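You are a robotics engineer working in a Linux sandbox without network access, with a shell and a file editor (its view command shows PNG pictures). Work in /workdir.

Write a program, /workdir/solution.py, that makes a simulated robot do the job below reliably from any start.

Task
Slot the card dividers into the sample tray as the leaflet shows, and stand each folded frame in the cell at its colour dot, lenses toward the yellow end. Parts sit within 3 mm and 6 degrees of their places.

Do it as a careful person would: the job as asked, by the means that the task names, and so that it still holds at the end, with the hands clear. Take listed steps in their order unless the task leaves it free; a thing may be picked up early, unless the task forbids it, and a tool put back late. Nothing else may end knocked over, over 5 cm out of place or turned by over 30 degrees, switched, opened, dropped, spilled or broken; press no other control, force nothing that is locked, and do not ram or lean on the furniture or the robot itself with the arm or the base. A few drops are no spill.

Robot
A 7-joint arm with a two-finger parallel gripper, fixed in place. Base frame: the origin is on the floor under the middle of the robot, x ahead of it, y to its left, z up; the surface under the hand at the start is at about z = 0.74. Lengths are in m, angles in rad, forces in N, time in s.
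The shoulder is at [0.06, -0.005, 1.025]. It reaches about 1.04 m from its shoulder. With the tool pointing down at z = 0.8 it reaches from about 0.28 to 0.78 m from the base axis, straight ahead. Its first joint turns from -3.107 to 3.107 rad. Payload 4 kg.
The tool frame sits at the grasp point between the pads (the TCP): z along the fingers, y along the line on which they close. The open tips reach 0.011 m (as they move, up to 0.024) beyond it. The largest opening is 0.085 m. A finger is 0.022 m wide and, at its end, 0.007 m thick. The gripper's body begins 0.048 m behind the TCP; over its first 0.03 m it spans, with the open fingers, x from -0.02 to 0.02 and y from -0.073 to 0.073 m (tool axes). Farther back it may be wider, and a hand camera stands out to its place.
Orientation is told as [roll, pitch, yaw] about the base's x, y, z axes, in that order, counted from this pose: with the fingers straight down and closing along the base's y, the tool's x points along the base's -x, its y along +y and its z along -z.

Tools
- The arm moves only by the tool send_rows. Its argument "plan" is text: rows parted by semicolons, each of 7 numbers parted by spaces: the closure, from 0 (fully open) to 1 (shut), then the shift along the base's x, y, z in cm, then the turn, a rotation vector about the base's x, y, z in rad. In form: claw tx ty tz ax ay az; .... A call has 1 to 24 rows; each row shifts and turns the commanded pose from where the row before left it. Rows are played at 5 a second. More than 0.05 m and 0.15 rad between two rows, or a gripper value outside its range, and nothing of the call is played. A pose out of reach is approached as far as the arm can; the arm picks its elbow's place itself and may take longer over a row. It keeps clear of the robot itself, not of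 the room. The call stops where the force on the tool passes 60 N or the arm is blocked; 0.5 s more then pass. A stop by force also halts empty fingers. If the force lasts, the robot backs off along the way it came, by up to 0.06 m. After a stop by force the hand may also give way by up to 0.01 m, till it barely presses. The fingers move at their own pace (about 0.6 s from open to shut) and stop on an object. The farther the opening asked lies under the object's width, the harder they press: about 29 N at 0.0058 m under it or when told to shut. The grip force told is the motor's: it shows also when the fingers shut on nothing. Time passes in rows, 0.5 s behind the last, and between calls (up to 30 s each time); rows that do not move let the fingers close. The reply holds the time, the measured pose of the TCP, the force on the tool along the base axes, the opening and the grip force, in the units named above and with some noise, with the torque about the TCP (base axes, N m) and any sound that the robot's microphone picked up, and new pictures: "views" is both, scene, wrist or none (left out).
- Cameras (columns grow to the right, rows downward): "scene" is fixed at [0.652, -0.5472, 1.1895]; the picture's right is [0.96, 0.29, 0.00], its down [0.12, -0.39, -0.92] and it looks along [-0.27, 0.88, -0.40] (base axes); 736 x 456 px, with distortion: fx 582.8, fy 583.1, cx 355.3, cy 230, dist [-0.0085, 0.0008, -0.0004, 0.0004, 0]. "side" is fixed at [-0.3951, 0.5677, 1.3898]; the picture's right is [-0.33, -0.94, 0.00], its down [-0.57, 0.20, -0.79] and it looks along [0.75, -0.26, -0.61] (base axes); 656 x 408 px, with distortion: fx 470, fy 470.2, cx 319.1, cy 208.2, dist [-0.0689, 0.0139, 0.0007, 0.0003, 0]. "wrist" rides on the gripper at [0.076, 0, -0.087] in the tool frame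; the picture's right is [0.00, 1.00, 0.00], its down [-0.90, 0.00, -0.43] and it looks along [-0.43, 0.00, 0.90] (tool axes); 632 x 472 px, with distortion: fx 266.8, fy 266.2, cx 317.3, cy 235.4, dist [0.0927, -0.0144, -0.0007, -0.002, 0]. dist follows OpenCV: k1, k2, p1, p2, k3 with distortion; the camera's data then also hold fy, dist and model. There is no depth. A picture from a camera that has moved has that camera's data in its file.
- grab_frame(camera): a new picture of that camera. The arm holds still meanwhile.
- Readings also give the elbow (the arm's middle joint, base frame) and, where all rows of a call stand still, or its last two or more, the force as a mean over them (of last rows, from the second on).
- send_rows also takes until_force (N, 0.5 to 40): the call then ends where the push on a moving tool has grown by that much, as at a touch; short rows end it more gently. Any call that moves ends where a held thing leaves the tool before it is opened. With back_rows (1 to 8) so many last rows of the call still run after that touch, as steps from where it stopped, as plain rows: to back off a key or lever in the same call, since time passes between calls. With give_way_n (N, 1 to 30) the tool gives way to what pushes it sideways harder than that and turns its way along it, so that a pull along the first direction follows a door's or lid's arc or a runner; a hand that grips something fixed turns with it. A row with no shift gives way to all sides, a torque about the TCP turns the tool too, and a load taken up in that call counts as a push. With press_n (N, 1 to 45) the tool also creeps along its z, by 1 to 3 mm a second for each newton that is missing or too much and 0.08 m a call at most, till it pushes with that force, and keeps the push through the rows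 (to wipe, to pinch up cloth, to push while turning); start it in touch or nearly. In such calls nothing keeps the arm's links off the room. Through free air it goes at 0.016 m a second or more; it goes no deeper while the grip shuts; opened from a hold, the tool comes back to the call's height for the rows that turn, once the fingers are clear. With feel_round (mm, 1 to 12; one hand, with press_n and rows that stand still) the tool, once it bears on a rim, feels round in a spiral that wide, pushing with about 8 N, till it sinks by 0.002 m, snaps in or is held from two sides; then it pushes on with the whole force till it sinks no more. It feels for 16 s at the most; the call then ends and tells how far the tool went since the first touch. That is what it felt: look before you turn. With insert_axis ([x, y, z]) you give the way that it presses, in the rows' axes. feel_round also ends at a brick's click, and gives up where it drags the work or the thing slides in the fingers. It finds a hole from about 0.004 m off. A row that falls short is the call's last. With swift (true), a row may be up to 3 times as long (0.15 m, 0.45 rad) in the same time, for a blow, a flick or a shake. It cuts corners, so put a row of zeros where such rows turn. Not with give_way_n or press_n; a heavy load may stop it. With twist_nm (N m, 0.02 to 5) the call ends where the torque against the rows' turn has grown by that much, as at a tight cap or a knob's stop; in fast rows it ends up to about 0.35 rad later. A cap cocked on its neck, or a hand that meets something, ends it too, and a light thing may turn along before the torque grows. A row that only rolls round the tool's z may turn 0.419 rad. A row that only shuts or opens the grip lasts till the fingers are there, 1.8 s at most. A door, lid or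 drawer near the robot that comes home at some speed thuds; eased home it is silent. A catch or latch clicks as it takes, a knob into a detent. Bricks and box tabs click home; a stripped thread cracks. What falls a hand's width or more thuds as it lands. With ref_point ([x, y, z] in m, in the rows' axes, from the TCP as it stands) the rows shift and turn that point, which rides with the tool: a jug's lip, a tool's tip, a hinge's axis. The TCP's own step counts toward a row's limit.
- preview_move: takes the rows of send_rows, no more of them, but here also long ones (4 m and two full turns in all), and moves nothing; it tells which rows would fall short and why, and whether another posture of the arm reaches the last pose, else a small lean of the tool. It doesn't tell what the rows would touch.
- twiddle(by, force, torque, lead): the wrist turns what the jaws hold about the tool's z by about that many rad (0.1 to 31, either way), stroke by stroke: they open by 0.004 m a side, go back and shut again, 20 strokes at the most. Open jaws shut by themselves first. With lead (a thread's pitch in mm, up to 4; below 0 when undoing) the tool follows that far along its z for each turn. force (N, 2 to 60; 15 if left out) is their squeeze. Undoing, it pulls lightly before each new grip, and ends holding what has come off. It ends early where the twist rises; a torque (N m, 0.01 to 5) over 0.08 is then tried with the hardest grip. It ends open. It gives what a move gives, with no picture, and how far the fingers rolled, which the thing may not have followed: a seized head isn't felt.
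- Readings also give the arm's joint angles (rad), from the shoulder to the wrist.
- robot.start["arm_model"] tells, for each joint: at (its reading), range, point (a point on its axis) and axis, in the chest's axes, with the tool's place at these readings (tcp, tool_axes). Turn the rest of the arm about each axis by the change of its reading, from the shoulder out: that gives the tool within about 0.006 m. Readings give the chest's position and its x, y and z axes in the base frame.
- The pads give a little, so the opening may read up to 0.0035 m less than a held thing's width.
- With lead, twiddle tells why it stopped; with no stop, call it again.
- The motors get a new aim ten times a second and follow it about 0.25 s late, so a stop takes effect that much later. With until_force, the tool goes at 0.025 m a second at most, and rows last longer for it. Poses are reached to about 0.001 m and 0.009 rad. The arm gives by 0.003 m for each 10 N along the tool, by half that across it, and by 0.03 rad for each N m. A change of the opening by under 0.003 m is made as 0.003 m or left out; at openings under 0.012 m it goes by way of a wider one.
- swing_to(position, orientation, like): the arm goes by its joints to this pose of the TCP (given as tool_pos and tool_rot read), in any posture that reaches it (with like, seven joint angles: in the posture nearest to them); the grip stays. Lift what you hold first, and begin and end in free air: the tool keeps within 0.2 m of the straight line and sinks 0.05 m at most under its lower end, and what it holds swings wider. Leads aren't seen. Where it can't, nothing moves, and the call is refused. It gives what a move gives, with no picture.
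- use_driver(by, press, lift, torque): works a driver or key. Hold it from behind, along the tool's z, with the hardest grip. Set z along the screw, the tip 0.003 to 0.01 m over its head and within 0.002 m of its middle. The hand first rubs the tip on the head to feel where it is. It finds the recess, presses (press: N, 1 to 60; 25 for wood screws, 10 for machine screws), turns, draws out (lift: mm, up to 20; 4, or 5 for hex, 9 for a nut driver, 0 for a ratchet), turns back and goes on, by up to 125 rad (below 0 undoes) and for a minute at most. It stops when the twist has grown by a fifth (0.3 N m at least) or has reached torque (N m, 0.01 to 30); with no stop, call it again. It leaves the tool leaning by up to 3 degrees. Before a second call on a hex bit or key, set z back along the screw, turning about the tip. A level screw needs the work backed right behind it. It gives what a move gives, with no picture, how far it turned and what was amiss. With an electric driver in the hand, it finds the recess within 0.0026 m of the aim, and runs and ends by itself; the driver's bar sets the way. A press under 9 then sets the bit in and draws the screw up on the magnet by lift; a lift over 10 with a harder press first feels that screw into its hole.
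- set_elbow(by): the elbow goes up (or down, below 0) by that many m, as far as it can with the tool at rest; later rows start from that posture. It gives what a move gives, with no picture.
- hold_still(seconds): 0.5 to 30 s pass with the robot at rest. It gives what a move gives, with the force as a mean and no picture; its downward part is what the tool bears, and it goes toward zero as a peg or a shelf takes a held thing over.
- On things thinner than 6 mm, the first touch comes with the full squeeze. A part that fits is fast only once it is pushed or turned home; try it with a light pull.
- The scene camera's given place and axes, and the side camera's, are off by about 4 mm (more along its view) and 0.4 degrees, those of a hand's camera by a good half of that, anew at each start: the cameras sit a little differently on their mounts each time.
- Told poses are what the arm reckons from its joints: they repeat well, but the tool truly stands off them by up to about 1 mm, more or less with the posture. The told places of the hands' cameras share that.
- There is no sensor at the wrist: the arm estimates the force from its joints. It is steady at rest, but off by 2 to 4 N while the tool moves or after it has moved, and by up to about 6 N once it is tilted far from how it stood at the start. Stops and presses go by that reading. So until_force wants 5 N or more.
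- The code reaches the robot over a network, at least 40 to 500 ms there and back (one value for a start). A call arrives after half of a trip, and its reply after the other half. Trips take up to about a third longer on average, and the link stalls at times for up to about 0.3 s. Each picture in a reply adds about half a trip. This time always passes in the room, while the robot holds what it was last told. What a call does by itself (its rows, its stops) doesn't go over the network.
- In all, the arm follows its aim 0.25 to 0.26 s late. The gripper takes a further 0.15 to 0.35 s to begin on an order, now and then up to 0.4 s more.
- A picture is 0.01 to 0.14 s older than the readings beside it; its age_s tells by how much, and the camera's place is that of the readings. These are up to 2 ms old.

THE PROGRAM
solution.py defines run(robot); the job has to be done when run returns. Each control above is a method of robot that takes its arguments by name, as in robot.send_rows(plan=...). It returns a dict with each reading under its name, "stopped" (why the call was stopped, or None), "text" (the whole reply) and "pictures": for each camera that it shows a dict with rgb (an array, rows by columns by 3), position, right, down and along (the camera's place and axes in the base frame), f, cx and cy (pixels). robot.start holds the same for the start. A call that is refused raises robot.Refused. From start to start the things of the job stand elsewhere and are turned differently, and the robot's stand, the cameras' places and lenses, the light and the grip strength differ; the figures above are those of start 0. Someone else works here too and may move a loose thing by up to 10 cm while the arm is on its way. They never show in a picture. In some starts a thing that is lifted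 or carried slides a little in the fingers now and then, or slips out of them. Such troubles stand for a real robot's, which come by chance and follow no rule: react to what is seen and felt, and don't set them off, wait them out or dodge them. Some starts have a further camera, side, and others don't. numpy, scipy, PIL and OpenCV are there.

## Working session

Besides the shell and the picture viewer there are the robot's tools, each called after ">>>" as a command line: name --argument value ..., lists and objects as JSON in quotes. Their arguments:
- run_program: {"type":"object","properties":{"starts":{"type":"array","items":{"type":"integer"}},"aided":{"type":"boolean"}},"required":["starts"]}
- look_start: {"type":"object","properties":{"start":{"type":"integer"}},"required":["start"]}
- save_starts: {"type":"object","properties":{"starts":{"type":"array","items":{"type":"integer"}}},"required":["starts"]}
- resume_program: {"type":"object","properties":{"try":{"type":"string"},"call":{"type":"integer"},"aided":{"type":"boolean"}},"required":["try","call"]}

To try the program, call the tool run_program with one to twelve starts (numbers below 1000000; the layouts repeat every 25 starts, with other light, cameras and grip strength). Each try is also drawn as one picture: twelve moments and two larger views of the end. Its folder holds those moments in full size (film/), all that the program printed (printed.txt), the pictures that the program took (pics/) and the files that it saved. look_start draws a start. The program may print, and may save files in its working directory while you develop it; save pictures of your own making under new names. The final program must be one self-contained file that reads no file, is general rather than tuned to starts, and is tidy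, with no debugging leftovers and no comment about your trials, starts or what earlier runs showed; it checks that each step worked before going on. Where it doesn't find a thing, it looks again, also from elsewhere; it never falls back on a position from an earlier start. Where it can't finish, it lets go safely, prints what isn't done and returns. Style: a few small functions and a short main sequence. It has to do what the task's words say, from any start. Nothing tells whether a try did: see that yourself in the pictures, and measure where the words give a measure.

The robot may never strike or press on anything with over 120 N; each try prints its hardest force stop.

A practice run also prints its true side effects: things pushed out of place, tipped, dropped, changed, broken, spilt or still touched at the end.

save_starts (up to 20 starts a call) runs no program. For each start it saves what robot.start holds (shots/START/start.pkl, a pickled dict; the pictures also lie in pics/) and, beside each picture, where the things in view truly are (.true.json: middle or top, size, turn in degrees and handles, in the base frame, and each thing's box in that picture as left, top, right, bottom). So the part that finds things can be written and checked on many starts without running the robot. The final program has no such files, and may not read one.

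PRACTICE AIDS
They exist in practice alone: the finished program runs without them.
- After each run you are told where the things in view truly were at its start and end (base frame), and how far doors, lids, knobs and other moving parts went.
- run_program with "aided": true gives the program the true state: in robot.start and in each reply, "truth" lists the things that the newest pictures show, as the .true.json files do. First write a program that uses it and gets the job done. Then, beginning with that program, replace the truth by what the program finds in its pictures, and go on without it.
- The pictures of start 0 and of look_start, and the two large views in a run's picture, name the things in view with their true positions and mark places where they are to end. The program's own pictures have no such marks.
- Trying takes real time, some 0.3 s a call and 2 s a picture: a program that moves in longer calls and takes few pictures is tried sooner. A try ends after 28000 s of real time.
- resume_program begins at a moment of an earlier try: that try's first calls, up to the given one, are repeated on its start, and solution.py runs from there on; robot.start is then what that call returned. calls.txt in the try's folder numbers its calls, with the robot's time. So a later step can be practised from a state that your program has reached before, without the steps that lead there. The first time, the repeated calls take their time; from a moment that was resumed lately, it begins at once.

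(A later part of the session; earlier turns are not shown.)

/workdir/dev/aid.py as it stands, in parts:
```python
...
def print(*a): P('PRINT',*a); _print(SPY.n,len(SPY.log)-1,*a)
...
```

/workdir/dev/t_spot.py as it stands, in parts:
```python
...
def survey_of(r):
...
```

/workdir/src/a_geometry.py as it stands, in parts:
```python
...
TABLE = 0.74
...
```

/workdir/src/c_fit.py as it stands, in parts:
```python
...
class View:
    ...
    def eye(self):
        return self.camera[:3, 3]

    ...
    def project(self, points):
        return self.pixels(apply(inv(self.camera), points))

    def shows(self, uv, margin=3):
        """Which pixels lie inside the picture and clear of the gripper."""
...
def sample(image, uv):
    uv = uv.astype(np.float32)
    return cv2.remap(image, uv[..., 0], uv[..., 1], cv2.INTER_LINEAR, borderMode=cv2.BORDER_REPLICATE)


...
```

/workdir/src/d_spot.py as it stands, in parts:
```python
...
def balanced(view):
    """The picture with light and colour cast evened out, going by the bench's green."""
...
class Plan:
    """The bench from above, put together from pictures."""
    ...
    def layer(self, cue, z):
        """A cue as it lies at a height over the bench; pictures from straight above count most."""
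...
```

```bash
cd /workdir; cat src/c_fit.py src/d_spot.py
```

```text
# ---------------------------------------------------------------- pictures and model fitting

class View:
    """A picture with its camera; for the wrist camera also the hand's pose and opening."""

    def __init__(self, picture, mount=None, opening=None):
        self.lens = {k: picture[k] for k in ("f", "cx", "cy")}
        self.lens.update(fy=picture.get("fy", picture["f"]), dist=picture.get("dist", np.zeros(5)))
        self.focal, self.opening = picture["f"], opening
        self.rgb = cv2.GaussianBlur(picture["rgb"].astype(np.float32), (0, 0), 0.7)
        self.camera = np.eye(4)
        axes = np.array([picture["right"], picture["down"], picture["along"]]).T
        self.camera[:3, :3], self.camera[:3, 3] = Rotation.from_matrix(axes).as_matrix(), picture["position"]
        if mount is not None:
            self.hand = self.camera @ inv(MOUNT)
            self.camera = self.hand @ mount

    @property
    def eye(self):
        return self.camera[:3, 3]

    def pixels(self, points):
        """Where points, given in the camera's frame, show in the picture."""
        depth = np.maximum(points[..., 2], MM)
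        x, y = points[..., 0] / depth, points[..., 1] / depth
        k1, k2, p1, p2, k3 = self.lens["dist"]
        r = x * x + y * y
        gain = 1 + r * (k1 + r * (k2 + r * k3))
        u = self.focal * (x * gain + 2 * p1 * x * y + p2 * (r + 2 * x * x)) + self.lens["cx"]
        v = self.lens["fy"] * (y * gain + p1 * (r + 2 * y * y) + 2 * p2 * x * y) + self.lens["cy"]
        return np.where((r < 2.6)[..., None], np.stack([u, v], -1), -1000.0)

    def project(self, points):
        return self.pixels(apply(inv(self.camera), points))

    def shows(self, uv, margin=3):
        """Which pixels lie inside the picture and clear of the gripper."""
        height, width = self.rgb.shape[:2]
        inside = ((uv > margin) & (uv < np.array([width, height]) - 1 - margin)).all(-1)
        if self.opening is None:
            return inside
        low, high, _ = pads(self.opening).boxes[0]
        corners = np.array([[low[0], 0, low[2]], [low[0], high[1], low[2]], [high[0], low[1], low[2]]])
        (middle, top), (outer, _), (inner, _) = self.project(apply(self.hand, corners))
        aside, down = abs(uv[..., 0] - middle), uv[..., 1] - top + margin
        between = (aside < inner - middle - margin + 0.15 * np.maximum(down - 45, 0)) & (down < 158)
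        return inside & (between | (down < 0.42 * np.maximum(0, aside - (outer - middle) - 10)))


def sample(image, uv):
    uv = uv.astype(np.float32)
    return cv2.remap(image, uv[..., 0], uv[..., 1], cv2.INTER_LINEAR, borderMode=cv2.BORDER_REPLICATE)


def cast(view, rays, scene):
    """How far each ray from the camera goes in a scene of (shape, pose), and the colour it meets."""
    depth, colour = np.full(len(rays), np.inf), np.tile(np.array(BENCH, float), (len(rays), 1))
    for shape, T in scene:
        origin, slope = apply(inv(T), view.eye), 1 / (rays @ T[:3, :3] + 1e-12)
        for low, high, paint in shape.boxes:
            a, b = (low - origin) * slope, (high - origin) * slope
            near = np.minimum(a, b)
            entry = near.max(1)
            hit = (entry < np.maximum(a, b).min(1)) & (entry > 0) & (entry < depth)
            depth[hit] = entry[hit]
            colour[hit] = np.array(PAINT[paint])[(near[hit].argmax(1) != 2).astype(int)]
    return depth, colour


Edges = namedtuple("Edges", "points pixels normals found crosswise")


def find_edges(view, shape, T, scene, reach):
    """Looks for each of the shape's edge points within reach pixels, straight across its edge."""
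    points, across, step = shape.outline(view, T, scene)
    world = apply(T, points)
    uv = view.project(world)
    keep = view.shows(uv, 5)
    points, across, step, world, uv = points[keep], across[keep], step[keep], world[keep], uv[keep]
    crosswise = abs(across @ T[:3, 0]) > abs(across @ T[:3, 1])
    if not keep.any():
        return Edges(points, uv, uv, crosswise, crosswise)
    tangent = unit(view.project(world + 1e-4 * unit(np.cross(across, world - view.eye))) - uv)
    normal = tangent[:, ::-1] * [1, -1]
    normal *= np.sign(((view.project(world + 1e-4 * across) - uv) * normal).sum(1, keepdims=True))
    offsets = np.arange(-reach - 1.25, reach + 1.3, 0.25)
    line = uv[:, None] + offsets[:, None] * normal[:, None]
    profile = sum(sample(view.rgb, line + k * tangent[:, None]) for k in (-1, 0, 1)) / 3
    profile = contrast(profile, step[:, None], shape.lightness)
    slope, offsets = profile[:, 6:] - profile[:, :-6], offsets[3:-3]
    peaks = (slope[:, 2:-2] >= slope[:, 1:-3]) & (slope[:, 2:-2] > slope[:, 3:-1]) & (slope[:, 2:-2] > 0.06)
    merit = peaks * np.minimum(slope[:, 2:-2], 0.4) / (1 + (offsets[2:-2] / reach) ** 2)
    rows, best = np.arange(len(uv)), merit.argmax(1) + 2
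    before, at, after = (slope[rows, best + k] for k in (-2, 0, 2))
    offset = offsets[best] + np.clip(0.25 * (before - after) / np.minimum(before - 2 * at + after, -1e-6), -0.5, 0.5)
    return Edges(points, uv + offset[:, None] * normal, normal, peaks.any(1), crosswise)


def misfit(view, in_camera, edges):
    return ((view.pixels(apply(in_camera, edges.points)) - edges.pixels) * edges.normals).sum(1) * edges.found


def settle(residuals, x, spread, scale):
    """Robust least squares on the residuals (px), with x held near zero within its spread."""
    for _ in range(3):
        r = residuals(x)
        J = np.stack([(residuals(x + 1e-6 * e) - r) / 1e-6 for e in np.eye(len(x))], 1)
        weighted = J.T / (1 + (r / scale) ** 2)
        x = x - np.linalg.solve(weighted @ J + np.diag(spread ** -2.0), weighted @ r + x / spread ** 2)
    return x


Fit = namedtuple("Fit", "pose share ends count")
ON_BENCH = np.array([20 * MM, 20 * MM, 0.5 * MM, 0.002, 0.002, 0.2])


def fit(view, shape, T, scene=(), spread=ON_BENCH, reaches=(8, 5, 3, 2)):
    """Refines a pose; tells the share of expected edge points that are there, also of those across its x."""
    x, in_camera = np.zeros(6), inv(view.camera) @ T
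    for reach in reaches:
        edges = find_edges(view, shape, T @ step_pose(x), scene, reach)
        x = settle(lambda d: misfit(view, in_camera @ step_pose(d), edges), x, spread, reach / 4)
    there = edges.found & (abs(misfit(view, in_camera @ step_pose(x), edges)) < 1)
    ends = there[edges.crosswise].sum() / max(edges.crosswise.sum(), 1)
    return Fit(T @ step_pose(x), there.sum() / max(len(there), 1), ends, there.sum())


def calibrate(views, tray):
    """The camera's true mount and the tray's pose, from pictures of the tray taken with the hand turned."""
    x, spread = np.zeros(12), np.array([3, 3, 3, 5, 5, 5, 10, 10, 1, 3, 3, 100]) * MM
    for reach in (10, 6, 4, 2, 2):
        for view in views:
            view.camera = view.hand @ MOUNT @ step_pose(x[:6])
        seen = [(view, find_edges(view, TRAY, tray @ step_pose(x[6:]), (), reach)) for view in views]
        x = settle(lambda d: np.concatenate(
            [misfit(view, inv(view.hand @ MOUNT @ step_pose(d[:6])) @ tray @ step_pose(d[6:]), edges)
             for view, edges in seen]), x, spread, reach / 4)
    return MOUNT @ step_pose(x[:6]), tray @ step_pose(x[6:])


# ---------------------------------------------------------------- spotting things from afar

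CELL = 2.5 * MM
SPOT = CELL * np.stack(np.meshgrid(*[np.arange(-100, 101)] * 2), -1)    # the grid round a thing


def balanced(view):
    """The picture with light and colour cast evened out, going by the bench's green."""
    r, g, b = view.rgb.transpose(2, 0, 1)
    bench = (g > 1.35 * r) & (g > 1.05 * b) & (g > 60)
    if bench.mean() < 0.02:
        return view.rgb
    return view.rgb * np.float32(BENCH / np.percentile(view.rgb[bench], 60, axis=0))


def hue_space(rgb):
    """Lightness and two colour ratios, in which the paints lie about evenly apart."""
    r, g, b = np.moveaxis(np.log(np.asarray(rgb, np.float32) + 12), -1, 0)
    return np.stack([0.2 * (r + g + b), r - g, 0.8 * (b - g)], -1)


def cues(view):
    """For each kind of surface, how much each pixel looks like it."""
    rgb = balanced(view)
    light, red, blue = hue_space(rgb).transpose(2, 0, 1)
    around = cv2.medianBlur(np.uint8(np.clip(rgb, 0, 255)), 2 * int(0.022 * view.focal / (view.eye[2] - TABLE)) + 7)
    neutral, card = (abs(red) < 0.25) & (blue > -0.28), (red > 0.08) & (blue < -0.25)
    return {"green": red < -0.35, "pale": neutral & (light > 3.0), "dark": light < 2.75, "card": card,
            "plate": card | (neutral & (light > 2.5) & (light < 3.15)),
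            "thin": np.clip(norm(rgb - around, axis=2) / 40 - 0.15, 0, 1) * (hue_space(around)[..., 1] < -0.3)}


class Plan:
    """The bench from above, put together from pictures."""

    def __init__(self, views):
        self.views, self.cues = views, [cues(view) for view in views]
        eyes = np.array([view.eye for view in views])
        margin = eyes[:, 2].max() - TABLE
        low, high = eyes.min(0) - margin, eyes.max(0) + margin
        self.xy = np.stack(np.meshgrid(np.arange(low[0], high[0], CELL), np.arange(low[1], high[1], CELL)), -1)

    def layer(self, cue, z):
        """A cue as it lies at a height over the bench; pictures from straight above count most."""
        total, weights = 0, 0.01
        points = np.insert(self.xy, 2, TABLE + z, -1)
        for view, maps in zip(self.views, self.cues):
            uv = view.project(points)
            weight = view.shows(uv) * ((view.eye[2] - TABLE - z) / norm(points - view.eye, axis=2)) ** 6
            total, weights = total + weight * sample(np.float32(maps[cue]), uv), weights + weight
        return np.float32(total / weights)

    def matches(self, pattern, count=1, symmetric=False):
        """The poses at which a pattern of (cue, height, stencil) answers best, as (score, pose)."""
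        stencils = np.float32(np.dstack([stencil for _, _, stencil in pattern]))
        half = int(norm(SPOT[stencils.any(2)], axis=1).max() / CELL) + 1
        layers = np.pad(np.dstack([self.layer(cue, z) for cue, z, _ in pattern]), ((half,) * 2, (half,) * 2, (0, 0)))
        best, yaw = np.zeros(self.xy.shape[:2], np.float32), np.zeros(self.xy.shape[:2])
        for turn in range(0, 180 if symmetric else 360, 4):
            matrix = cv2.getRotationMatrix2D((100, 100), -turn, 1) + [[0, 0, half - 100]] * 2
            score = cv2.matchTemplate(layers, cv2.warpAffine(stencils, matrix, (2 * half + 1,) * 2), cv2.TM_CCORR)
            yaw[score > best] = np.radians(turn)
            best = np.maximum(best, score)
        found = []
        for _ in range(count):
            at = np.unravel_index(best.argmax(), best.shape)
            found.append((best[at], pose(*self.xy[at], TABLE, yaw[at])))
            best[norm(self.xy - self.xy[at], axis=2) < 0.02] = 0
        return found


def patch(x0, x1, y0, y1):
    return ((SPOT >= np.array([x0, y0]) * MM) & (SPOT <= np.array([x1, y1]) * MM)).all(-1)


def ring(x0, x1, y0, y1, inner=4, outer=18):
    return patch(x0 - outer, x1 + outer, y0 - outer, y1 + outer) & ~patch(x0 - inner, x1 + inner, y0 - inner, y1 + inner)


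def evenly(region):
    return region / region.sum()


def holder_pattern(x, y):
    return [("plate", 13 * MM, 0.55 * evenly(patch(-x, x, -y, y))), ("green", 6 * MM, 0.45 * evenly(ring(-x, x, -y, y)))]


def wire_pattern(points):
    """Thin lines at the heights of a frame's tubes, with bare bench beside them."""
    pattern = []
    for z in np.percentile(points[:, 2], (8, 35, 65, 92)):
        line = points[abs(points[:, 2] - z) < 3 * MM, :2]
        gap = cKDTree(line).query(SPOT)[0]
        on, off = np.exp(-(gap / (2.2 * MM)) ** 2), np.exp(-(gap / (10 * MM)) ** 2) * (gap < 0.02)
        pattern.append(("thin", z, (evenly(on * (gap < 0.02)) - 0.8 * evenly(off)) / 2))
    return pattern


PATTERNS = {
    "tray": [("pale", FLOOR, 0.3 * evenly(patch(-135, 135, -75, 75))),
             ("card", 20 * MM, 0.35 * evenly(patch(-160, -148, -103, 89))),
             ("green", 10 * MM, 0.2 * evenly(ring(-160, 152, -103, 89))),
             ("dark", 15 * MM, 0.15 * evenly(patch(-140, 152, 82, 89) | patch(145, 152, -103, 89)))],
    "long holder": holder_pattern(158, 30), "short holder": holder_pattern(95, 85),
    "leaflet": [("pale", 0, 0.5 * evenly(patch(-205, 205, 5, 50))),
                ("green", 0, 0.25 * evenly(patch(-210, 210, -22, -6)) + 0.25 * evenly(
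                    patch(-240, 240, -10, 20) & ~patch(-218, 218, -10, 20)))]}
```

```bash
cd /workdir; cat src/e_arm.py src/f_bench.py
```

```text
# ---------------------------------------------------------------- the arm

SHOULDER = np.array([0.06, 0.0, 1.025])
WRIST = np.array([0, 0, 0.3095])    # the wrist's centre in the hand frame
REACH = 0.72                        # from the shoulder to the wrist
STROKE = 85.1 * MM
CRUISE = TABLE + 0.12
ROUGH = np.array([1.2, 1.2, 1.2, 12, 12, 12]) * MM


class Trouble(Exception):
    """A step did not work."""


class Slipped(Trouble):
    """The held thing left the fingers."""


def polar(T):
    """A hand pose as azimuth, radius, height, the wrist's turn from its middle, pitch and roll."""
    x, y, z = T[:3, 3] - [*SHOULDER[:2], 0]
    roll, pitch, yaw = Rotation.from_matrix(T[:3, :3]).as_euler("xyz")
    wrist = apply(T, WRIST) - SHOULDER
    azimuth = np.arctan2(y, x)
    aside = wrap(np.arctan2(wrist[1], wrist[0]) - azimuth)
    return np.array([azimuth, np.hypot(x, y), z, wrap(yaw - azimuth - aside + np.pi) + aside, pitch, roll])


def from_polar(azimuth, radius, z, turn, pitch=0.0, roll=0.0):
    x, y = SHOULDER[:2] + radius * np.array([np.cos(azimuth), np.sin(azimuth)])
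    return pose(x, y, z, azimuth + turn - np.pi, pitch, roll)


def stretch(T):
    return norm(apply(T, WRIST) - SHOULDER)


def effort(T):
    """How awkward a hand pose is: out of reach, or near the end of the wrist's turn."""
    return 100 * max(0, stretch(T) - REACH) + (polar(T)[3] / np.pi) ** 6


def leaned(T, depth=0.0):
    """The hand pose, leaned outward about a point that deep under the TCP just far enough to be in reach."""
    pivot = apply(T, np.array([0, 0, -depth]))
    axis = unit(np.cross(pivot - SHOULDER, [0, 0, 1]))
    for angle in np.radians(range(45)):
        lean = pose(*pivot) @ step_pose(np.r_[0, 0, 0, axis * angle]) @ pose(*-pivot) @ T
        if stretch(lean) <= REACH:
            break
    return lean


class Arm:
    """Moves the hand, and keeps the commanded pose, the newest readings and the camera's mount."""

    def __init__(self, robot):
        self.robot, self.readings = robot, robot.start
        self.aim, self.claw, self.mount, self.holding = self.hand, 0.0, MOUNT, False

    @property
    def hand(self):
        roll, pitch, yaw = self.readings["tool_rot"]
        return pose(*self.readings["tool_pos"], yaw, pitch, roll)

    @property
    def width(self):
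        return self.readings["grip_width"]

    def play(self, poses, **options):
        """Plays one row for each pose; tells whether the last one was reached."""
        for first in range(0, len(poses), 24):
            rows = []
            for T in poses[first:first + 24]:
                turn = Rotation.from_matrix(T[:3, :3] @ self.aim[:3, :3].T).as_rotvec()
                rows.append(" ".join(f"{v:.5f}" for v in (self.claw, *100 * (T - self.aim)[:3, 3], *turn)))
                self.aim = T
            self.readings = self.robot.send_rows(plan="; ".join(rows), **options)
            if self.readings["stopped"]:
                self.aim = self.hand
            if self.holding and self.width < 1 * MM:
                self.holding = False
                raise Slipped("it slipped out of the fingers")
            if self.readings["stopped"]:
                return False
        return True

    def line(self, *stops, step=0.03, **options):
        """Moves straight from pose to pose."""
        poses = [self.aim]
        for T in stops:
            start, whole = poses[-1], pose_step(inv(poses[-1]) @ T)
            count = int(max(norm(whole[:3]) / step, norm(whole[3:]) / 0.12)) + 1
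            poses += [start @ step_pose(whole * (k + 1) / count) for k in range(count)]
        return self.play(poses[1:], **options)

    def feel(self, *stops):
        """Moves gently from pose to pose, and stops at a touch."""
        return self.line(*stops, step=4 * MM, until_force=7)

    def lift(self, by):
        self.line(leaned(raised(self.aim, by)))

    def arc(self, *stops):
        """Moves round the shoulder through the poses, turning the wrist the way that its joint allows."""
        poses, start = [], polar(self.aim)
        for end in map(polar, stops):
            change = abs(end - start)
            length = norm([change[0] * max(start[1], end[1]), change[1], change[2]])
            count = int(max(length / 0.04, (change[0] + change[3:].sum()) / 0.14)) + 1
            poses += [from_polar(*p) for p in np.linspace(start, end, count + 1)[1:]]
            start = end
        if not self.play(poses):
            raise Trouble(f"the arm was stopped on its way: {self.readings['stopped']}")

    def travel(self, T):
        """Goes to a pose over the things on the bench, and on the near side of the leaflet."""
        start, end = polar(self.aim), polar(T)
        z, radius = max(start[2], end[2], CRUISE), min(start[1], end[1], 0.62)
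        self.arc(leaned(raised(self.aim, z - start[2])), from_polar(start[0], radius, z, start[3]),
                 from_polar(end[0], radius, z, end[3]), leaned(raised(T, z - end[2])), leaned(T))

    def trim(self, T, tolerance=ROUGH):
        """Moves to a pose in free air, and takes out what the arm is off by."""
        self.line(T)
        for _ in range(6):
            off = pose_step(inv(T) @ self.hand)
            if (abs(off) < tolerance).all():
                return
            self.line(self.aim @ step_pose(-0.7 * np.clip(off, -5 * ROUGH, 5 * ROUGH)))

    def swing(self, T):
        """Goes to a pose by the joints, into the posture with the elbow up."""
        azimuth, _, _, turn, _, _ = polar(T)
        self.readings = self.robot.swing_to(
            position=T[:3, 3].tolist(), orientation=Rotation.from_matrix(T[:3, :3]).as_euler("xyz").tolist(),
            like=[azimuth, 0.5, 0, 1.3, 0, 1.3, turn])
        self.aim = self.hand

    def open_to(self, width):
        self.claw, self.holding = 1 - width / STROKE, False
        self.play([self.aim])

    def grip(self, thinnest, thickest):
        """Shuts the fingers, and checks that what they hold is as thick as it should be."""
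        before = self.width
        self.open_to(0)
        if not thinnest < self.width < thickest:
            self.open_to(before)
            self.lift(0.06)
            raise Trouble("the fingers missed it")
        self.holding = True

    def look(self):
        return View(self.robot.grab_frame(camera="wrist")["pictures"]["wrist"], self.mount, self.width)


# ---------------------------------------------------------------- where things are

SHAPES = {"tray": TRAY, "long holder": LONG_HOLDER, "short holder": SHORT_HOLDER, **FRAMES}
SURVEY_HEIGHT = 1.08


class Bench:
    """Keeps the things' poses and the cards in them, and looks for a thing that is not where it was."""

    def __init__(self, arm):
        self.arm, self.poses = arm, {}
        self.cards = {"tray": [], "long holder": [(LONG_CARD, pose(0, y, FLOOR)) for y in LONG_SLOTS],
                      "short holder": [(SHORT_CARD, pose(0, y, FLOOR)) for y in SHORT_SLOTS]}

    def scene(self, name):
        """A tray or holder with its cards."""
        T = self.poses[name]
        return [(SHAPES[name], T)] + [(card, T @ place) for card, place in self.cards[name]]

    def survey(self, radius=0.55, turn=np.pi / 2):
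        """Pictures of the whole bench, from above the leaflet."""
        arm, views = self.arm, []
        azimuths = np.radians(range(-40, 105, 18))
        arm.travel(from_polar(polar(arm.aim)[0], radius, SURVEY_HEIGHT, turn))
        for azimuth in azimuths:
            arm.arc(from_polar(azimuth, radius, SURVEY_HEIGHT, turn))
            views.append(arm.look())
        return views

    def search(self, names, attempt=0):
        """Looks for things, from another side at each attempt."""
        radius, turn = ((0.55, np.pi / 2), (0.6, -np.pi / 2), (0.5, 0))[attempt % 3]
        for name in names:
            self.poses.pop(name, None)
        self.poses.update(spot(self.survey(radius, turn), names, self.poses))

    def measure(self, name, view, others=()):
        """Fits a thing near its last pose; tells whether it is there."""
        cards = self.scene(name)[1:] if name in self.cards else []
        found = fit(view, SHAPES[name], level(self.poses[name], TABLE), [*cards, *others])
        there = found.share > 0.45 and found.ends > 0.25 and found.count > 30
        if there:
            self.poses[name] = level(found.pose, TABLE)
        return there

    def visit(self, name, stance, held=None):
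        """Takes the hand to a pose given in a thing's frame, and measures the thing from there."""
        for attempt in range(4):
            if name in self.poses:
                self.arm.travel(self.poses[name] @ stance)
                view = self.arm.look()
                if self.measure(name, view, [(held[0], view.hand @ held[1])] if held else []):
                    return view
            if attempt < 3:
                self.search([name], attempt)
        raise Trouble(f"the {name} was not found")

    def calibrate(self):
        """Finds the camera's true mount over the tray."""
        arm, views = self.arm, []
        azimuth, radius = polar(self.poses["tray"])[:2]
        for turn in (1.7, 0, -1.7):
            arm.travel(from_polar(azimuth, min(radius, 0.62), TABLE + 0.2, turn))
            views.append(arm.look())
        arm.mount, tray = calibrate(views, self.poses["tray"])
        self.poses["tray"] = level(tray, TABLE)
```

```bash
cd /workdir; cat src/g_cards.py src/h_frames.py src/z_main.py; cat dev/aid.py dev/cheat.py dev/t_spot.py dev/lib.py
```

```text
# ---------------------------------------------------------------- the dividers

Divider = namedtuple("Divider", "name shape holder seats")
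DIVIDERS = [Divider(f"long divider {n + 1}", LONG_CARD, "long holder", [pose(0, y, FLOOR, np.pi)])
            for n, y in enumerate((RAIL, -RAIL))]
DIVIDERS += [Divider(f"short divider {n + 1}", SHORT_CARD, "short holder",
                     [pose((n - 2) * PITCH, 0, FLOOR, yaw) for yaw in (np.pi / 2, -np.pi / 2)]) for n in range(5)]
WALL = 16 * MM      # from the tray's floor to its rim
IN_SLOT = np.array([3, 2, 0.3, 3, 2, 8]) * MM
IN_FINGERS = np.array([5, 2, 0.5, 5, 5, 10]) * MM
UNSEATED = np.array([2, 1, 10, 30, 60, 5]) * MM


def half_length(card):
    return card.boxes[0][1][0]


def card_grip(card, pitch=0.0, tips=11.5 * MM):
    """The hand in a card's frame, where the camera looks straight down on the card's end."""
    return pose(87 * MM - half_length(card), 0, tips + 11 * MM * np.sin(pitch), pitch=pitch) @ pose(z=TIP)


def take_card(bench, divider):
    """Takes the next card from its holder; gives its pose in the hand, and the seat that suits it."""
    arm, card, holder = bench.arm, divider.shape, divider.holder
    if not bench.cards[holder]:
        raise Trouble("its holder is empty")
    arm.open_to(20 * MM)
    options = [(bench.cards[holder][0][1] @ flip, card_grip(card, pitch), seat, 3 * pitch)
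               for pitch in np.radians(range(0, 26, 2)) for flip in (np.eye(4), HALF_TURN) for seat in divider.seats]
    slot, grip, seat, _ = min(options, key=lambda o: effort(raised(bench.poses[holder] @ o[0] @ o[1], 0.02))
                              + effort(bench.poses["tray"] @ o[2] @ o[1]) + o[3])
    bench.visit(holder, raised(slot @ grip, 0.07))
    arm.trim(leaned(raised(bench.poses[holder] @ slot @ grip, 0.025)))
    found = fit(arm.look(), card, bench.poses[holder] @ slot, bench.scene(holder)[:1], IN_SLOT, (5, 3, 2))
    if found.share < 0.35:
        bench.cards[holder].append(bench.cards[holder].pop(0))
        raise Trouble("no card showed in the holder's slot")
    held = pinch_card(arm, level(found.pose, TABLE + FLOOR), grip)
    bench.cards[holder].pop(0)
    arm.lift(0.05)
    return held, seat


def pinch_card(arm, T, grip):
    arm.trim(leaned(T @ grip, TIP))
    arm.grip(1 * MM, 4 * MM)
    return inv(arm.hand) @ T


def tilted(card, along, z):
    """A card over its seat, with the end under the camera that high and the other end higher."""
    return pose(along - half_length(card), 0, z, pitch=np.radians(-2)) @ pose(half_length(card))


def insert_card(bench, card, held, seat):
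    """Lines the held card up with its seat, lowers it in and lets go."""
    arm = bench.arm
    hover = tilted(card, 2 * MM, WALL + 5 * MM) if card is LONG_CARD else pose(z=CARD_HEIGHT + 4 * MM)
    view = bench.visit("tray", pose(0, -0.7 * seat[1, 3]) @ seat @ pose(0.022, 0, 0.06) @ inv(held), (card, held))
    for reaches in ((14, 8, 4, 2), (3, 2)):
        found = fit(view, card, view.hand @ held, bench.scene("tray"), IN_FINGERS, reaches)
        held = inv(view.hand) @ found.pose
        over = leaned(bench.poses["tray"] @ seat @ hover @ inv(held), -held[2, 3])
        if len(reaches) > 2:
            arm.line(over)
            view = arm.look()
            bench.measure("tray", view, [(card, view.hand @ held)])
    arm.trim(over, np.array([0.35, 0.65, 1.2, 12, 6, 5]) * MM)
    upright = bench.poses["tray"] @ seat
    start = arm.aim

    def at(T):
        return upright @ T @ inv(hover) @ inv(upright) @ start

    if card is LONG_CARD:
        arm.feel(at(tilted(card, 2 * MM, 10 * MM)), at(tilted(card, -1.5 * MM, 10 * MM)),
                 at(pose(-1.5 * MM, 0, 8 * MM)))
    else:
        arm.feel(at(pose(z=0.5 * MM)))
    arm.open_to(13 * MM)
    arm.lift(0.05)


def inspect_card(bench, card, seat):
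    """The card's fit in the tray's frame, seen from its side."""
    stances = [seat @ pose(yaw=yaw) @ pose(z=0.1) for yaw in (np.pi / 2, -np.pi / 2)]
    view = bench.visit("tray", min(stances, key=lambda s: effort(bench.poses["tray"] @ s)))
    tray, end = bench.poses["tray"], half_length(card)
    guesses = [pose(z=(a + b) / 2, pitch=(a - b) / 2 / end) for a in (0, 15 * MM) for b in (0, 15 * MM)]
    found = max((fit(view, card, tray @ seat @ guess, bench.scene("tray"), UNSEATED, (6, 4, 2)) for guess in guesses),
                key=lambda f: f.share)
    return found._replace(pose=inv(tray) @ found.pose)


def place_divider(bench, divider):
    card = divider.shape
    held, seat = take_card(bench, divider)
    for _ in range(4):
        insert_card(bench, card, held, seat)
        found = inspect_card(bench, card, seat)
        ends = apply(inv(seat) @ found.pose, np.array([[-1, 0, 0], [1, 0, 0]]) * half_length(card))
        if found.share < 0.4:
            raise Trouble("it does not show in its slots")
        if ends[:, 2].max() < 2.5 * MM:
            bench.cards["tray"].append((card, seat))
            return
        T, grip = bench.poses["tray"] @ found.pose, card_grip(card, tips=18 * MM)
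        bench.arm.travel(raised(T @ grip, 0.03))
        held = pinch_card(bench.arm, T, grip)
        bench.arm.lift(0.05)
    bench.arm.open_to(13 * MM)
    raise Trouble("it does not go home")


# ---------------------------------------------------------------- the frames

LOOSE = np.array([5, 3, 3, 150, 100, 100]) * MM
FLIPS = (np.eye(4), HALF_TURN)


def cell(index):
    """A frame's place in the tray, with its lenses toward the yellow end."""
    return pose((index - 2.5) * PITCH - 7.3 * MM, 0, FLOOR, -np.pi / 2)


def frame_grip(flip, pitch, roll):
    """The hand in a frame's frame, with one finger before the bridge and one behind the temples."""
    lean = pose(pitch=pitch, roll=roll)
    return pose(0, 5 * MM, 32 * MM) @ flip @ lean @ pose(z=TIP - 8 * MM)


def aside(T, grip):
    """A stance over a frame and to one side of it, from where its rims show."""
    return min((pose(0, y, 0.06) @ grip @ pose(0.03) for y in (0.055, -0.055)), key=lambda stance: stretch(T @ stance))


def take_frame(bench, colour, target):
    """Takes a frame so that the hand can reach the target with it; gives its pose in the hand."""
    arm, shape = bench.arm, FRAMES[colour]
    options = [(flip, pitch, roll) for flip in FLIPS for pitch in np.radians(range(-16, 29, 2))
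               for roll in np.radians(range(-24, 25, 3))]
    grip = frame_grip(*min(options, key=lambda o: effort(bench.poses[colour] @ frame_grip(*o))
                           + effort(target @ frame_grip(*o[:2], 0)) + 2.5 * o[1] ** 2 + 5 * o[2] ** 2))
    arm.open_to(42 * MM)
    bench.visit(colour, aside(bench.poses[colour], grip))
    arm.line(leaned(raised(bench.poses[colour] @ grip, 0.04)))
    arm.trim(leaned(bench.poses[colour] @ grip))
    arm.grip(19 * MM, 31 * MM)
    held = inv(arm.hand) @ bench.poses[colour]
    arm.lift(0.06)
    return held_frame(arm.look(), shape, held, ())


def held_frame(view, shape, held, scene):
    """Measures how a frame sits in the fingers, which may have set it square to them."""
    roll, pitch, yaw = Rotation.from_matrix(held[:3, :3]).as_euler("xyz")
    square = held @ pose(0, 5 * MM, 32 * MM) @ pose(roll=-roll) @ pose(0, -5 * MM, -32 * MM)
    found = max((fit(view, shape, view.hand @ guess, scene, LOOSE, (12, 8, 5, 3, 2)) for guess in (held, square)),
                key=lambda f: f.share)
    return inv(view.hand) @ found.pose


def place_frame(bench, colour, index):
    arm, shape, place = bench.arm, FRAMES[colour], cell(index)
    held = take_frame(bench, colour, bench.poses["tray"] @ place)
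    view = bench.visit("tray", raised(place @ inv(held), 0.045))
    held = held_frame(view, shape, held, bench.scene("tray"))
    arm.trim(raised(bench.poses["tray"] @ place @ inv(held), 0.033), np.array([0.7, 0.7, 1.2, 12, 12, 12]) * MM)
    arm.feel(raised(arm.aim, -0.036))
    arm.open_to(arm.width + 6 * MM)
    arm.lift(0.04)
    view = bench.visit("tray", place @ aside(bench.poses["tray"] @ place, inv(held)))
    found = fit(view, shape, bench.poses["tray"] @ place, bench.scene("tray"))
    off = pose_step(inv(bench.poses["tray"] @ place) @ found.pose)
    if found.share < 0.4 or norm(off[:2]) > 2.4 * MM or abs(off[5]) > 0.08:
        raise Trouble("it is not at its place")


# ---------------------------------------------------------------- the job

def attempt(bench, name, step, *arguments):
    try:
        step(bench, *arguments)
    except Trouble as trouble:
        print(f"{name}: {trouble}")
        bench.arm.open_to(0.03)
        bench.arm.lift(0.1)
        bench.arm.look()
        bench.arm.robot.grab_frame(camera="scene")


def run(robot):
    arm = Arm(robot)
    bench = Bench(arm)
    arm.line(raised(arm.hand, SURVEY_HEIGHT - arm.hand[2, 3]))
    arm.swing(from_polar(polar(arm.hand)[0], 0.5, SURVEY_HEIGHT, np.pi / 2))
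    bench.search(list(SHAPES))
    bench.calibrate()
    for divider in DIVIDERS:
        attempt(bench, divider.name, place_divider, divider)
    for index, colour in enumerate(FRAMES):
        attempt(bench, colour, place_frame, colour, index)
    arm.travel(from_polar(polar(bench.poses["tray"])[0], 0.5, TABLE + 0.2, 0))
    arm.open_to(STROKE)
    arm.look()

# ================= development harness
import pickle,sys,traceback
np.set_printoptions(suppress=True,linewidth=200,precision=2)
def show(T): return np.r_[T[:3,3]*1000,np.degrees(Rotation.from_matrix(T[:3,:3]).as_euler('xyz'))]
LOG=[]; SPY=None
def P(*a): LOG.append(' '.join(str(x) for x in (SPY.n,len(SPY.log)-1,*a)))
def stack(): return '/'.join(f.name for f in traceback.extract_stack() if f.name in WATCH)
WATCH=set('survey search calibrate visit take_card pinch_card insert_card inspect_card take_frame held_frame place_frame trim feel grip open_to lift travel attempt_ put_frame recover_frame recover_card check_all'.split())
class Spy:
    def __init__(s,robot):
        s.r=robot; s.start=robot.start; s.Refused=robot.Refused; s.log=[]; s.truth={}; s.last=robot.start; s.note(robot.start); s.n=0; s.now=[]; s.moves=[]
    def note(s,r):
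        for t in r.get('truth') or []:
            if 'centre' in t and 'size' in t:
                for k in list(s.truth):
                    if k[0]==t['name'] and norm(np.subtract(k[1],t['centre']))<.012: del s.truth[k]
                s.truth[(t['name'],tuple(t['centre']))]=t
    def get(s,n): return [t for t in s.truth.values() if t['name']==n]
    def grab_frame(s,**k):
        r=s.r.grab_frame(**k); s.note(r); s.n+=1; s.now=r.get('truth') or []
        p=dict(r['pictures'][k['camera']]); p['rgb']=cv2.imencode('.png',p['rgb'])[1]
        s.log.append(dict(tag=stack(),pic=p,width=s.last['grip_width'],truth=r.get('truth'),call=s.n,cam=k['camera']))
        return r
    def __getattr__(s,name):
        def f(**k):
            r=getattr(s.r,name)(**k); s.n+=1
            if 'grip_width' in r:
                s.last=r; tag=stack()
                s.moves.append((s.n,tag,{k:r[k] for k in ('time_s','tool_pos','tool_rot','contact_force','grip_width','grasp_force','stopped','joint angles')}))
                if r['stopped'] or tag.endswith('feel') or tag.endswith('grip/open_to') or 'sound' in r['text'] or 'thud' in r['text']:
                    P(tag,'z %.1f F %s w %.1f %s'%(1000*(r['tool_pos'][2]-TABLE),r['contact_force'],r['grip_width']*1000,str(r['stopped'])[:110]),r.get('sound',''))
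            return r
        return f
def tpose(t):
    T=pose(*t['centre'][:2],TABLE,np.radians(t['yaw']))
    if t['name']=='sample tray': T=T@pose(.004,.007)
    if t['name']=='short divider holder': T=T@pose(yaw=np.pi/2)
    if 'card' in t['name']: T=raised(T,t['foot_top_z'][0]-TABLE)
    if t['name']=='sample frame': T=raised(T,t['foot_top_z'][0]-TABLE)
    return T
NAMES={id(TRAY):('tray','sample tray'),id(LONG_CARD):('lcard','long card divider'),id(SHORT_CARD):('scard','short card divider'),id(LONG_HOLDER):('lhold','long divider holder'),id(SHORT_HOLDER):('shold','short divider holder'),**{id(w):(c,'sample frame') for c,w in FRAMES.items()}}
_fit=fit
def fit(view,shape,T,*a,**k):
    f=_fit(view,shape,T,*a,**k); nm,tn=NAMES.get(id(shape),('?','?'))
    c=[t for t in SPY.now if t['name']==tn]; e=''
    if c:
        t=min(c,key=lambda t:norm((tpose(t)-f.pose)[:3,3])); d=show(inv(f.pose)@tpose(t)); e='true %.1f %.1f %.1f yaw %.1f tilt %d'%(*d[:3],(d[5]+90)%180-90,t['tilt'])
    SPY.log[-1].setdefault('fits',[]).append((nm,T,f.pose,f.share,f.ends,f.count))
    if 'survey' not in stack() and not stack().endswith('search'): P(stack(),nm,'%.2f %.2f %d'%f[1:],'d',show(inv(T)@f.pose),e)
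    return f
_print=print
def print(*a): P('PRINT',*a); _print(SPY.n,len(SPY.log)-1,*a)
_Bench=Bench.__init__
def _init(self,arm):
    global BENCH_; BENCH_=self; _Bench(self,arm)
Bench.__init__=_init
_search=Bench.search
def _s(self,names,*a):
    if SPY.n>5: print('SEARCH',names,*a)
    return _search(self,names,*a)
Bench.search=_s
_ins=insert_card
def insert_card(bench,card,held,seat):
    P('INSERT',NAMES[id(card)][0],show(seat)[:2]); return _ins(bench,card,held,seat)
_run=run
def run(robot):
    global SPY; SPY=Spy(robot)
    try: _run(SPY)
    finally:
        for t in SPY.now+[t for e in SPY.log if e['cam']=='scene' for t in e['truth'] or []]:
            if t.get('tilt',0)>12: _print('TILTED',t['name'],t['centre'],t['yaw'],t['tilt'],t['foot_top_z'])
        _print('inserts',sum('INSERT' in l for l in LOG),'pics',len(SPY.log),'calls',SPY.n,'time',SPY.last['time_s'])
        open('log.txt','w').write('\n'.join(LOG)+'\n')
        pickle.dump(dict(log=SPY.log,truth=list(SPY.truth.values()),mount=BENCH_.arm.mount,moves=SPY.moves,start=SPY.start.get('truth'),poses=BENCH_.poses),open('log.pkl','wb'))

LAST={}
def spot(views,names,known):
    seen={}
    for e in SPY.log[-len(views):]:
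        for t in e['truth']:
            if 'centre' in t: seen[(t['name'],tuple(np.round(t['centre'],2)))]=t
    get=lambda n:[t for t in seen.values() if t['name']==n]
    out={}
    for n,tn in (('tray','sample tray'),('long holder','long divider holder'),('short holder','short divider holder')):
        if get(tn): out[n]=tpose(get(tn)[0])
    for n in ('long','short'):
        c=[t for t in SPY.start['truth'] if t['name']==n+' card divider']
        if n+' holder' not in out and c: out[n+' holder']=pose(*np.mean([t['centre'][:2] for t in c],0),TABLE,np.radians(c[0]['yaw']))
    if not LAST:
        F=[t for t in SPY.start['truth'] if t['name']=='sample frame']; assert len(F)==6
        LAST.update({c:tpose(t) for c,t in zip(FRAMES,F)})
    F=[tpose(t) for t in get('sample frame') if t['tilt']<10]
    ref=[known.get(c,LAST[c]) for c in FRAMES]
    i,j=linear_sum_assignment(np.array([[min(norm((a-b)[:2,3]),.15) for b in F] for a in ref]))
    for a,b in zip(i,j): out[list(FRAMES)[a]]=level(F[b],TABLE)
    return {n:out[n] for n in names if n in out}
from lib import *
import time
from multiprocessing import Pool
def err(T,G,sym=2*np.pi):
    d=inv(G)@T; return d[0,3]*1000,d[1,3]*1000,np.degrees((yaw_of(d)+sym/2)%sym-sym/2)
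def survey_of(r):
    L=pickle.load(open(r+'/log.pkl','rb')); E=L['log'][:9]
    views=[View(dict(e['pic'],rgb=cv2.imdecode(e['pic']['rgb'],1)),MOUNT,e['width']) for e in E]
    S=L['start']; G={}
    G['tray']=tpose([t for t in S if t['name']=='sample tray'][0])
    for n in ('long','short'):
        c=[t for t in S if t['name']==n+' card divider']; G[n+' holder']=pose(*np.mean([t['centre'][:2] for t in c],0),TABLE,np.radians(c[0]['yaw']))
    lf=[t for t in L['truth'] if t['name']=='leaflet']
    if lf: G['leaflet']=tpose(lf[0])@pose(y=-.0965)
    for c,t in zip(FRAMES,[t for t in S if t['name']=='sample frame']): G[c]=tpose(t)
    return views,G
def one(r):
    cv2.setNumThreads(1)
    views,G=survey_of(r); t0=time.time(); plan=Plan(views); out=r[14:]
    for n,p in PATTERNS.items():
        m=plan.matches(p,1,'holder' in n); sc,T=m[0]
        out+=' %s %.2f'%(n[:2],sc)+('(%.0f %.0f %.0f)'%err(T,G[n],np.pi if 'holder' in n else 2*np.pi) if n in G else '')
    t1=time.time(); out+=' |'
    for sc,T in plan.matches(wire_pattern(FRAMES['red'].points),10):
        e={c:err(T,G[c]) for c in FRAMES}; c=min(e,key=lambda c:norm(e[c][:2]))
        out+=' %.2f[%s %.0f,%.0f]'%(sc,c[:3],norm(e[c][:2]),e[c][2]) if norm(e[c][:2])<19 else ' %.2f-'%sc
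    return out+' t %.0f %.0f'%(t1-t0,time.time()-t1)
if __name__=='__main__':
    R=sorted(sum([glob.glob(f'/workdir/runs/{a}*') for a in sys.argv[1:]],[]))
    for o in Pool(2).imap(one,R): print(o,flush=True)
import glob,json,pickle,sys,os
for _f in sorted(glob.glob('/workdir/src/[a-y]_*.py')): exec(compile(open(_f).read(),_f,'exec'))
from mont import mont
import cam as C
np.set_printoptions(suppress=True,linewidth=200,precision=2)
def draw(view,items,scale=2,reach=2,crop=None):
    im=cv2.resize(view.rgb.astype(np.uint8)[:,:,::-1],None,fx=scale,fy=scale,interpolation=cv2.INTER_CUBIC)
    for it in items:
        shape,T=it[:2]; scene=it[2] if len(it)>2 else ()
        P,_,_=shape.outline(view,T,scene); uv=view.project(apply(T,P))
        for q,ok in zip(uv,view.shows(uv,5)):
            cv2.circle(im,tuple(np.int32((q+.5)*scale*16-8)),12,(0,255,255) if ok else (255,0,255),-1,cv2.LINE_AA,4)
    return im
def show(T): return np.r_[T[:3,3]*1000,np.degrees(Rotation.from_matrix(T[:3,:3]).as_euler('xyz'))]
def load_log(run):
    L=pickle.load(open(f'{run}/log.pkl','rb'))
    for e in L['log']:
        if 'pic' in e: e['pic']=dict(e['pic'],rgb=cv2.imdecode(e['pic']['rgb'],1))
    return L
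def tpose(t):
    T=pose(*t['centre'][:2],TABLE,np.radians(t['yaw']))
    if t['name']=='sample tray': T=T@pose(.004,.007)
    if t['name']=='short divider holder': T=T@pose(yaw=np.pi/2)
    if 'card' in t['name']: T=raised(T,t['foot_top_z'][0]-TABLE)
    return T
```

```bash
cd /workdir/dev; ls ../runs; cat mont.py sf.py lm.py; cat > t_cue.py <<'E'
from t_spot import *
r=glob.glob('/workdir/runs/'+sys.argv[1])[0]
views,G=survey_of(r); plan=Plan(views)
pts=np.insert(plan.xy,2,TABLE+.01,-1); tot=0; W=1e-6
for v in views:
    uv=v.project(pts); w=v.shows(uv)*((v.eye[2]-TABLE)/norm(pts-v.eye,axis=2))**20
    tot=tot+w[...,None]*sample(balanced(v),uv); W=W+w
rgb=np.uint8(np.clip(tot/W[...,None],0,255))[::-1,:,::-1]
ims=[rgb]+[cv2.cvtColor(np.uint8(255*np.clip(plan.layer(c,z),0,1))[::-1],cv2.COLOR_GRAY2BGR) for c,z in (('pale',.004),('card',.02),('dark',.015),('green',.01),('thin',.032))]
cv2.imwrite('/workdir/v/m.jpg',np.vstack([np.hstack(ims[:3]),np.hstack(ims[3:])]))
print(rgb.shape)
E
python3 t_cue.py 011_start5
```

```text
003_start0
004_start0
005_start10
006_start0
007_start0
008_start4
009_start0
010_start1
010_start19
010_start2
010_start20
010_start3
010_start6
011_start10
011_start11
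011_start12
011_start13
011_start14
011_start19
011_start4
011_start5
011_start6
011_start7
011_start8
011_start9
import sys,cv2,numpy as np
def mont(files,out,cols=3,scale=1.0,crop=None):
    ims=[]
    for f in files:
        im=cv2.imread(f) if isinstance(f,str) else f
        if crop: im=im[crop[1]:crop[3],crop[0]:crop[2]]
        im=cv2.resize(im,None,fx=scale,fy=scale,interpolation=cv2.INTER_CUBIC)
        if isinstance(f,str): cv2.putText(im,f.split('/')[-1][:-4],(5,20),0,.6,(0,255,255),2)
        ims.append(im)
    h=max(i.shape[0] for i in ims); w=max(i.shape[1] for i in ims)
    ims=[cv2.copyMakeBorder(i,0,h-i.shape[0],0,w-i.shape[1],0) for i in ims]
    while len(ims)%cols: ims.append(np.zeros_like(ims[0]))
    cv2.imwrite(out,np.vstack([np.hstack(ims[i:i+cols]) for i in range(0,len(ims),cols)]))
if __name__=='__main__':
    d=sys.argv[1]; cols=int(sys.argv[2]); sc=float(sys.argv[3])
    import glob
    mont([glob.glob(f'{d}/pics/{int(n):03d}_*.png')[-1] for n in sys.argv[4].split(',')],'/workdir/v/m.jpg',cols,sc,[int(v) for v in sys.argv[5].split(',')] if len(sys.argv)>5 else None)
from lib import *
# sf.py RUN n1,n2 [scale] [crop]: draws last fit(s) in picture
SH={'tray':TRAY,'lcard':LONG_CARD,'scard':SHORT_CARD,'lhold':LONG_HOLDER,'shold':SHORT_HOLDER,**FRAMES}
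def view_of(L,n):
    e=L['log'][n]; return View(e['pic'],L['mount'],e['width'])
if __name__=='__main__':
    L=load_log(glob.glob(f'/workdir/runs/{sys.argv[1]}*')[0]); sc=float(sys.argv[3]) if len(sys.argv)>3 else 1.5; ims=[]
    for n in map(int,sys.argv[2].split(',')):
        v=view_of(L,n); best={}
        for nm,T0,T,share,ends,count in L['log'][n].get('fits',[]):
            if nm in SH and share>best.get(nm,(0,))[0]: best[nm]=(share,T)
        im=draw(v,[(SH[k],T) for k,(s,T) in best.items() if k!='tray' or len(best)==1],sc)
        if len(sys.argv)>4: a,b,c,d=[int(int(x)*sc) for x in sys.argv[4].split(',')]; im=im[b:d,a:c].copy()
        cv2.putText(im,str(n),(5,20),0,.6,(0,255,255),2); ims.append(im)
    mont(ims,'/workdir/v/m.jpg',min(2,len(ims)))
from lib import *
L=load_log(sys.argv[1])['log']; cols=int(sys.argv[2]); sc=float(sys.argv[3]); ims=[]
for n in sys.argv[4].split(','):
    im=L[int(n)]['pic']['rgb'][:,:,::-1].copy()
    if len(sys.argv)>5: a,b,c,d=map(int,sys.argv[5].split(',')); im=im[b:d,a:c]
    im=cv2.resize(im,None,fx=sc,fy=sc,interpolation=cv2.INTER_CUBIC); cv2.putText(im,n+' '+L[int(n)]['tag'],(5,20),0,.6,(0,255,255),2); ims.append(im)
mont(ims,'/workdir/v/m.jpg',cols)
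(682, 646, 3)
```

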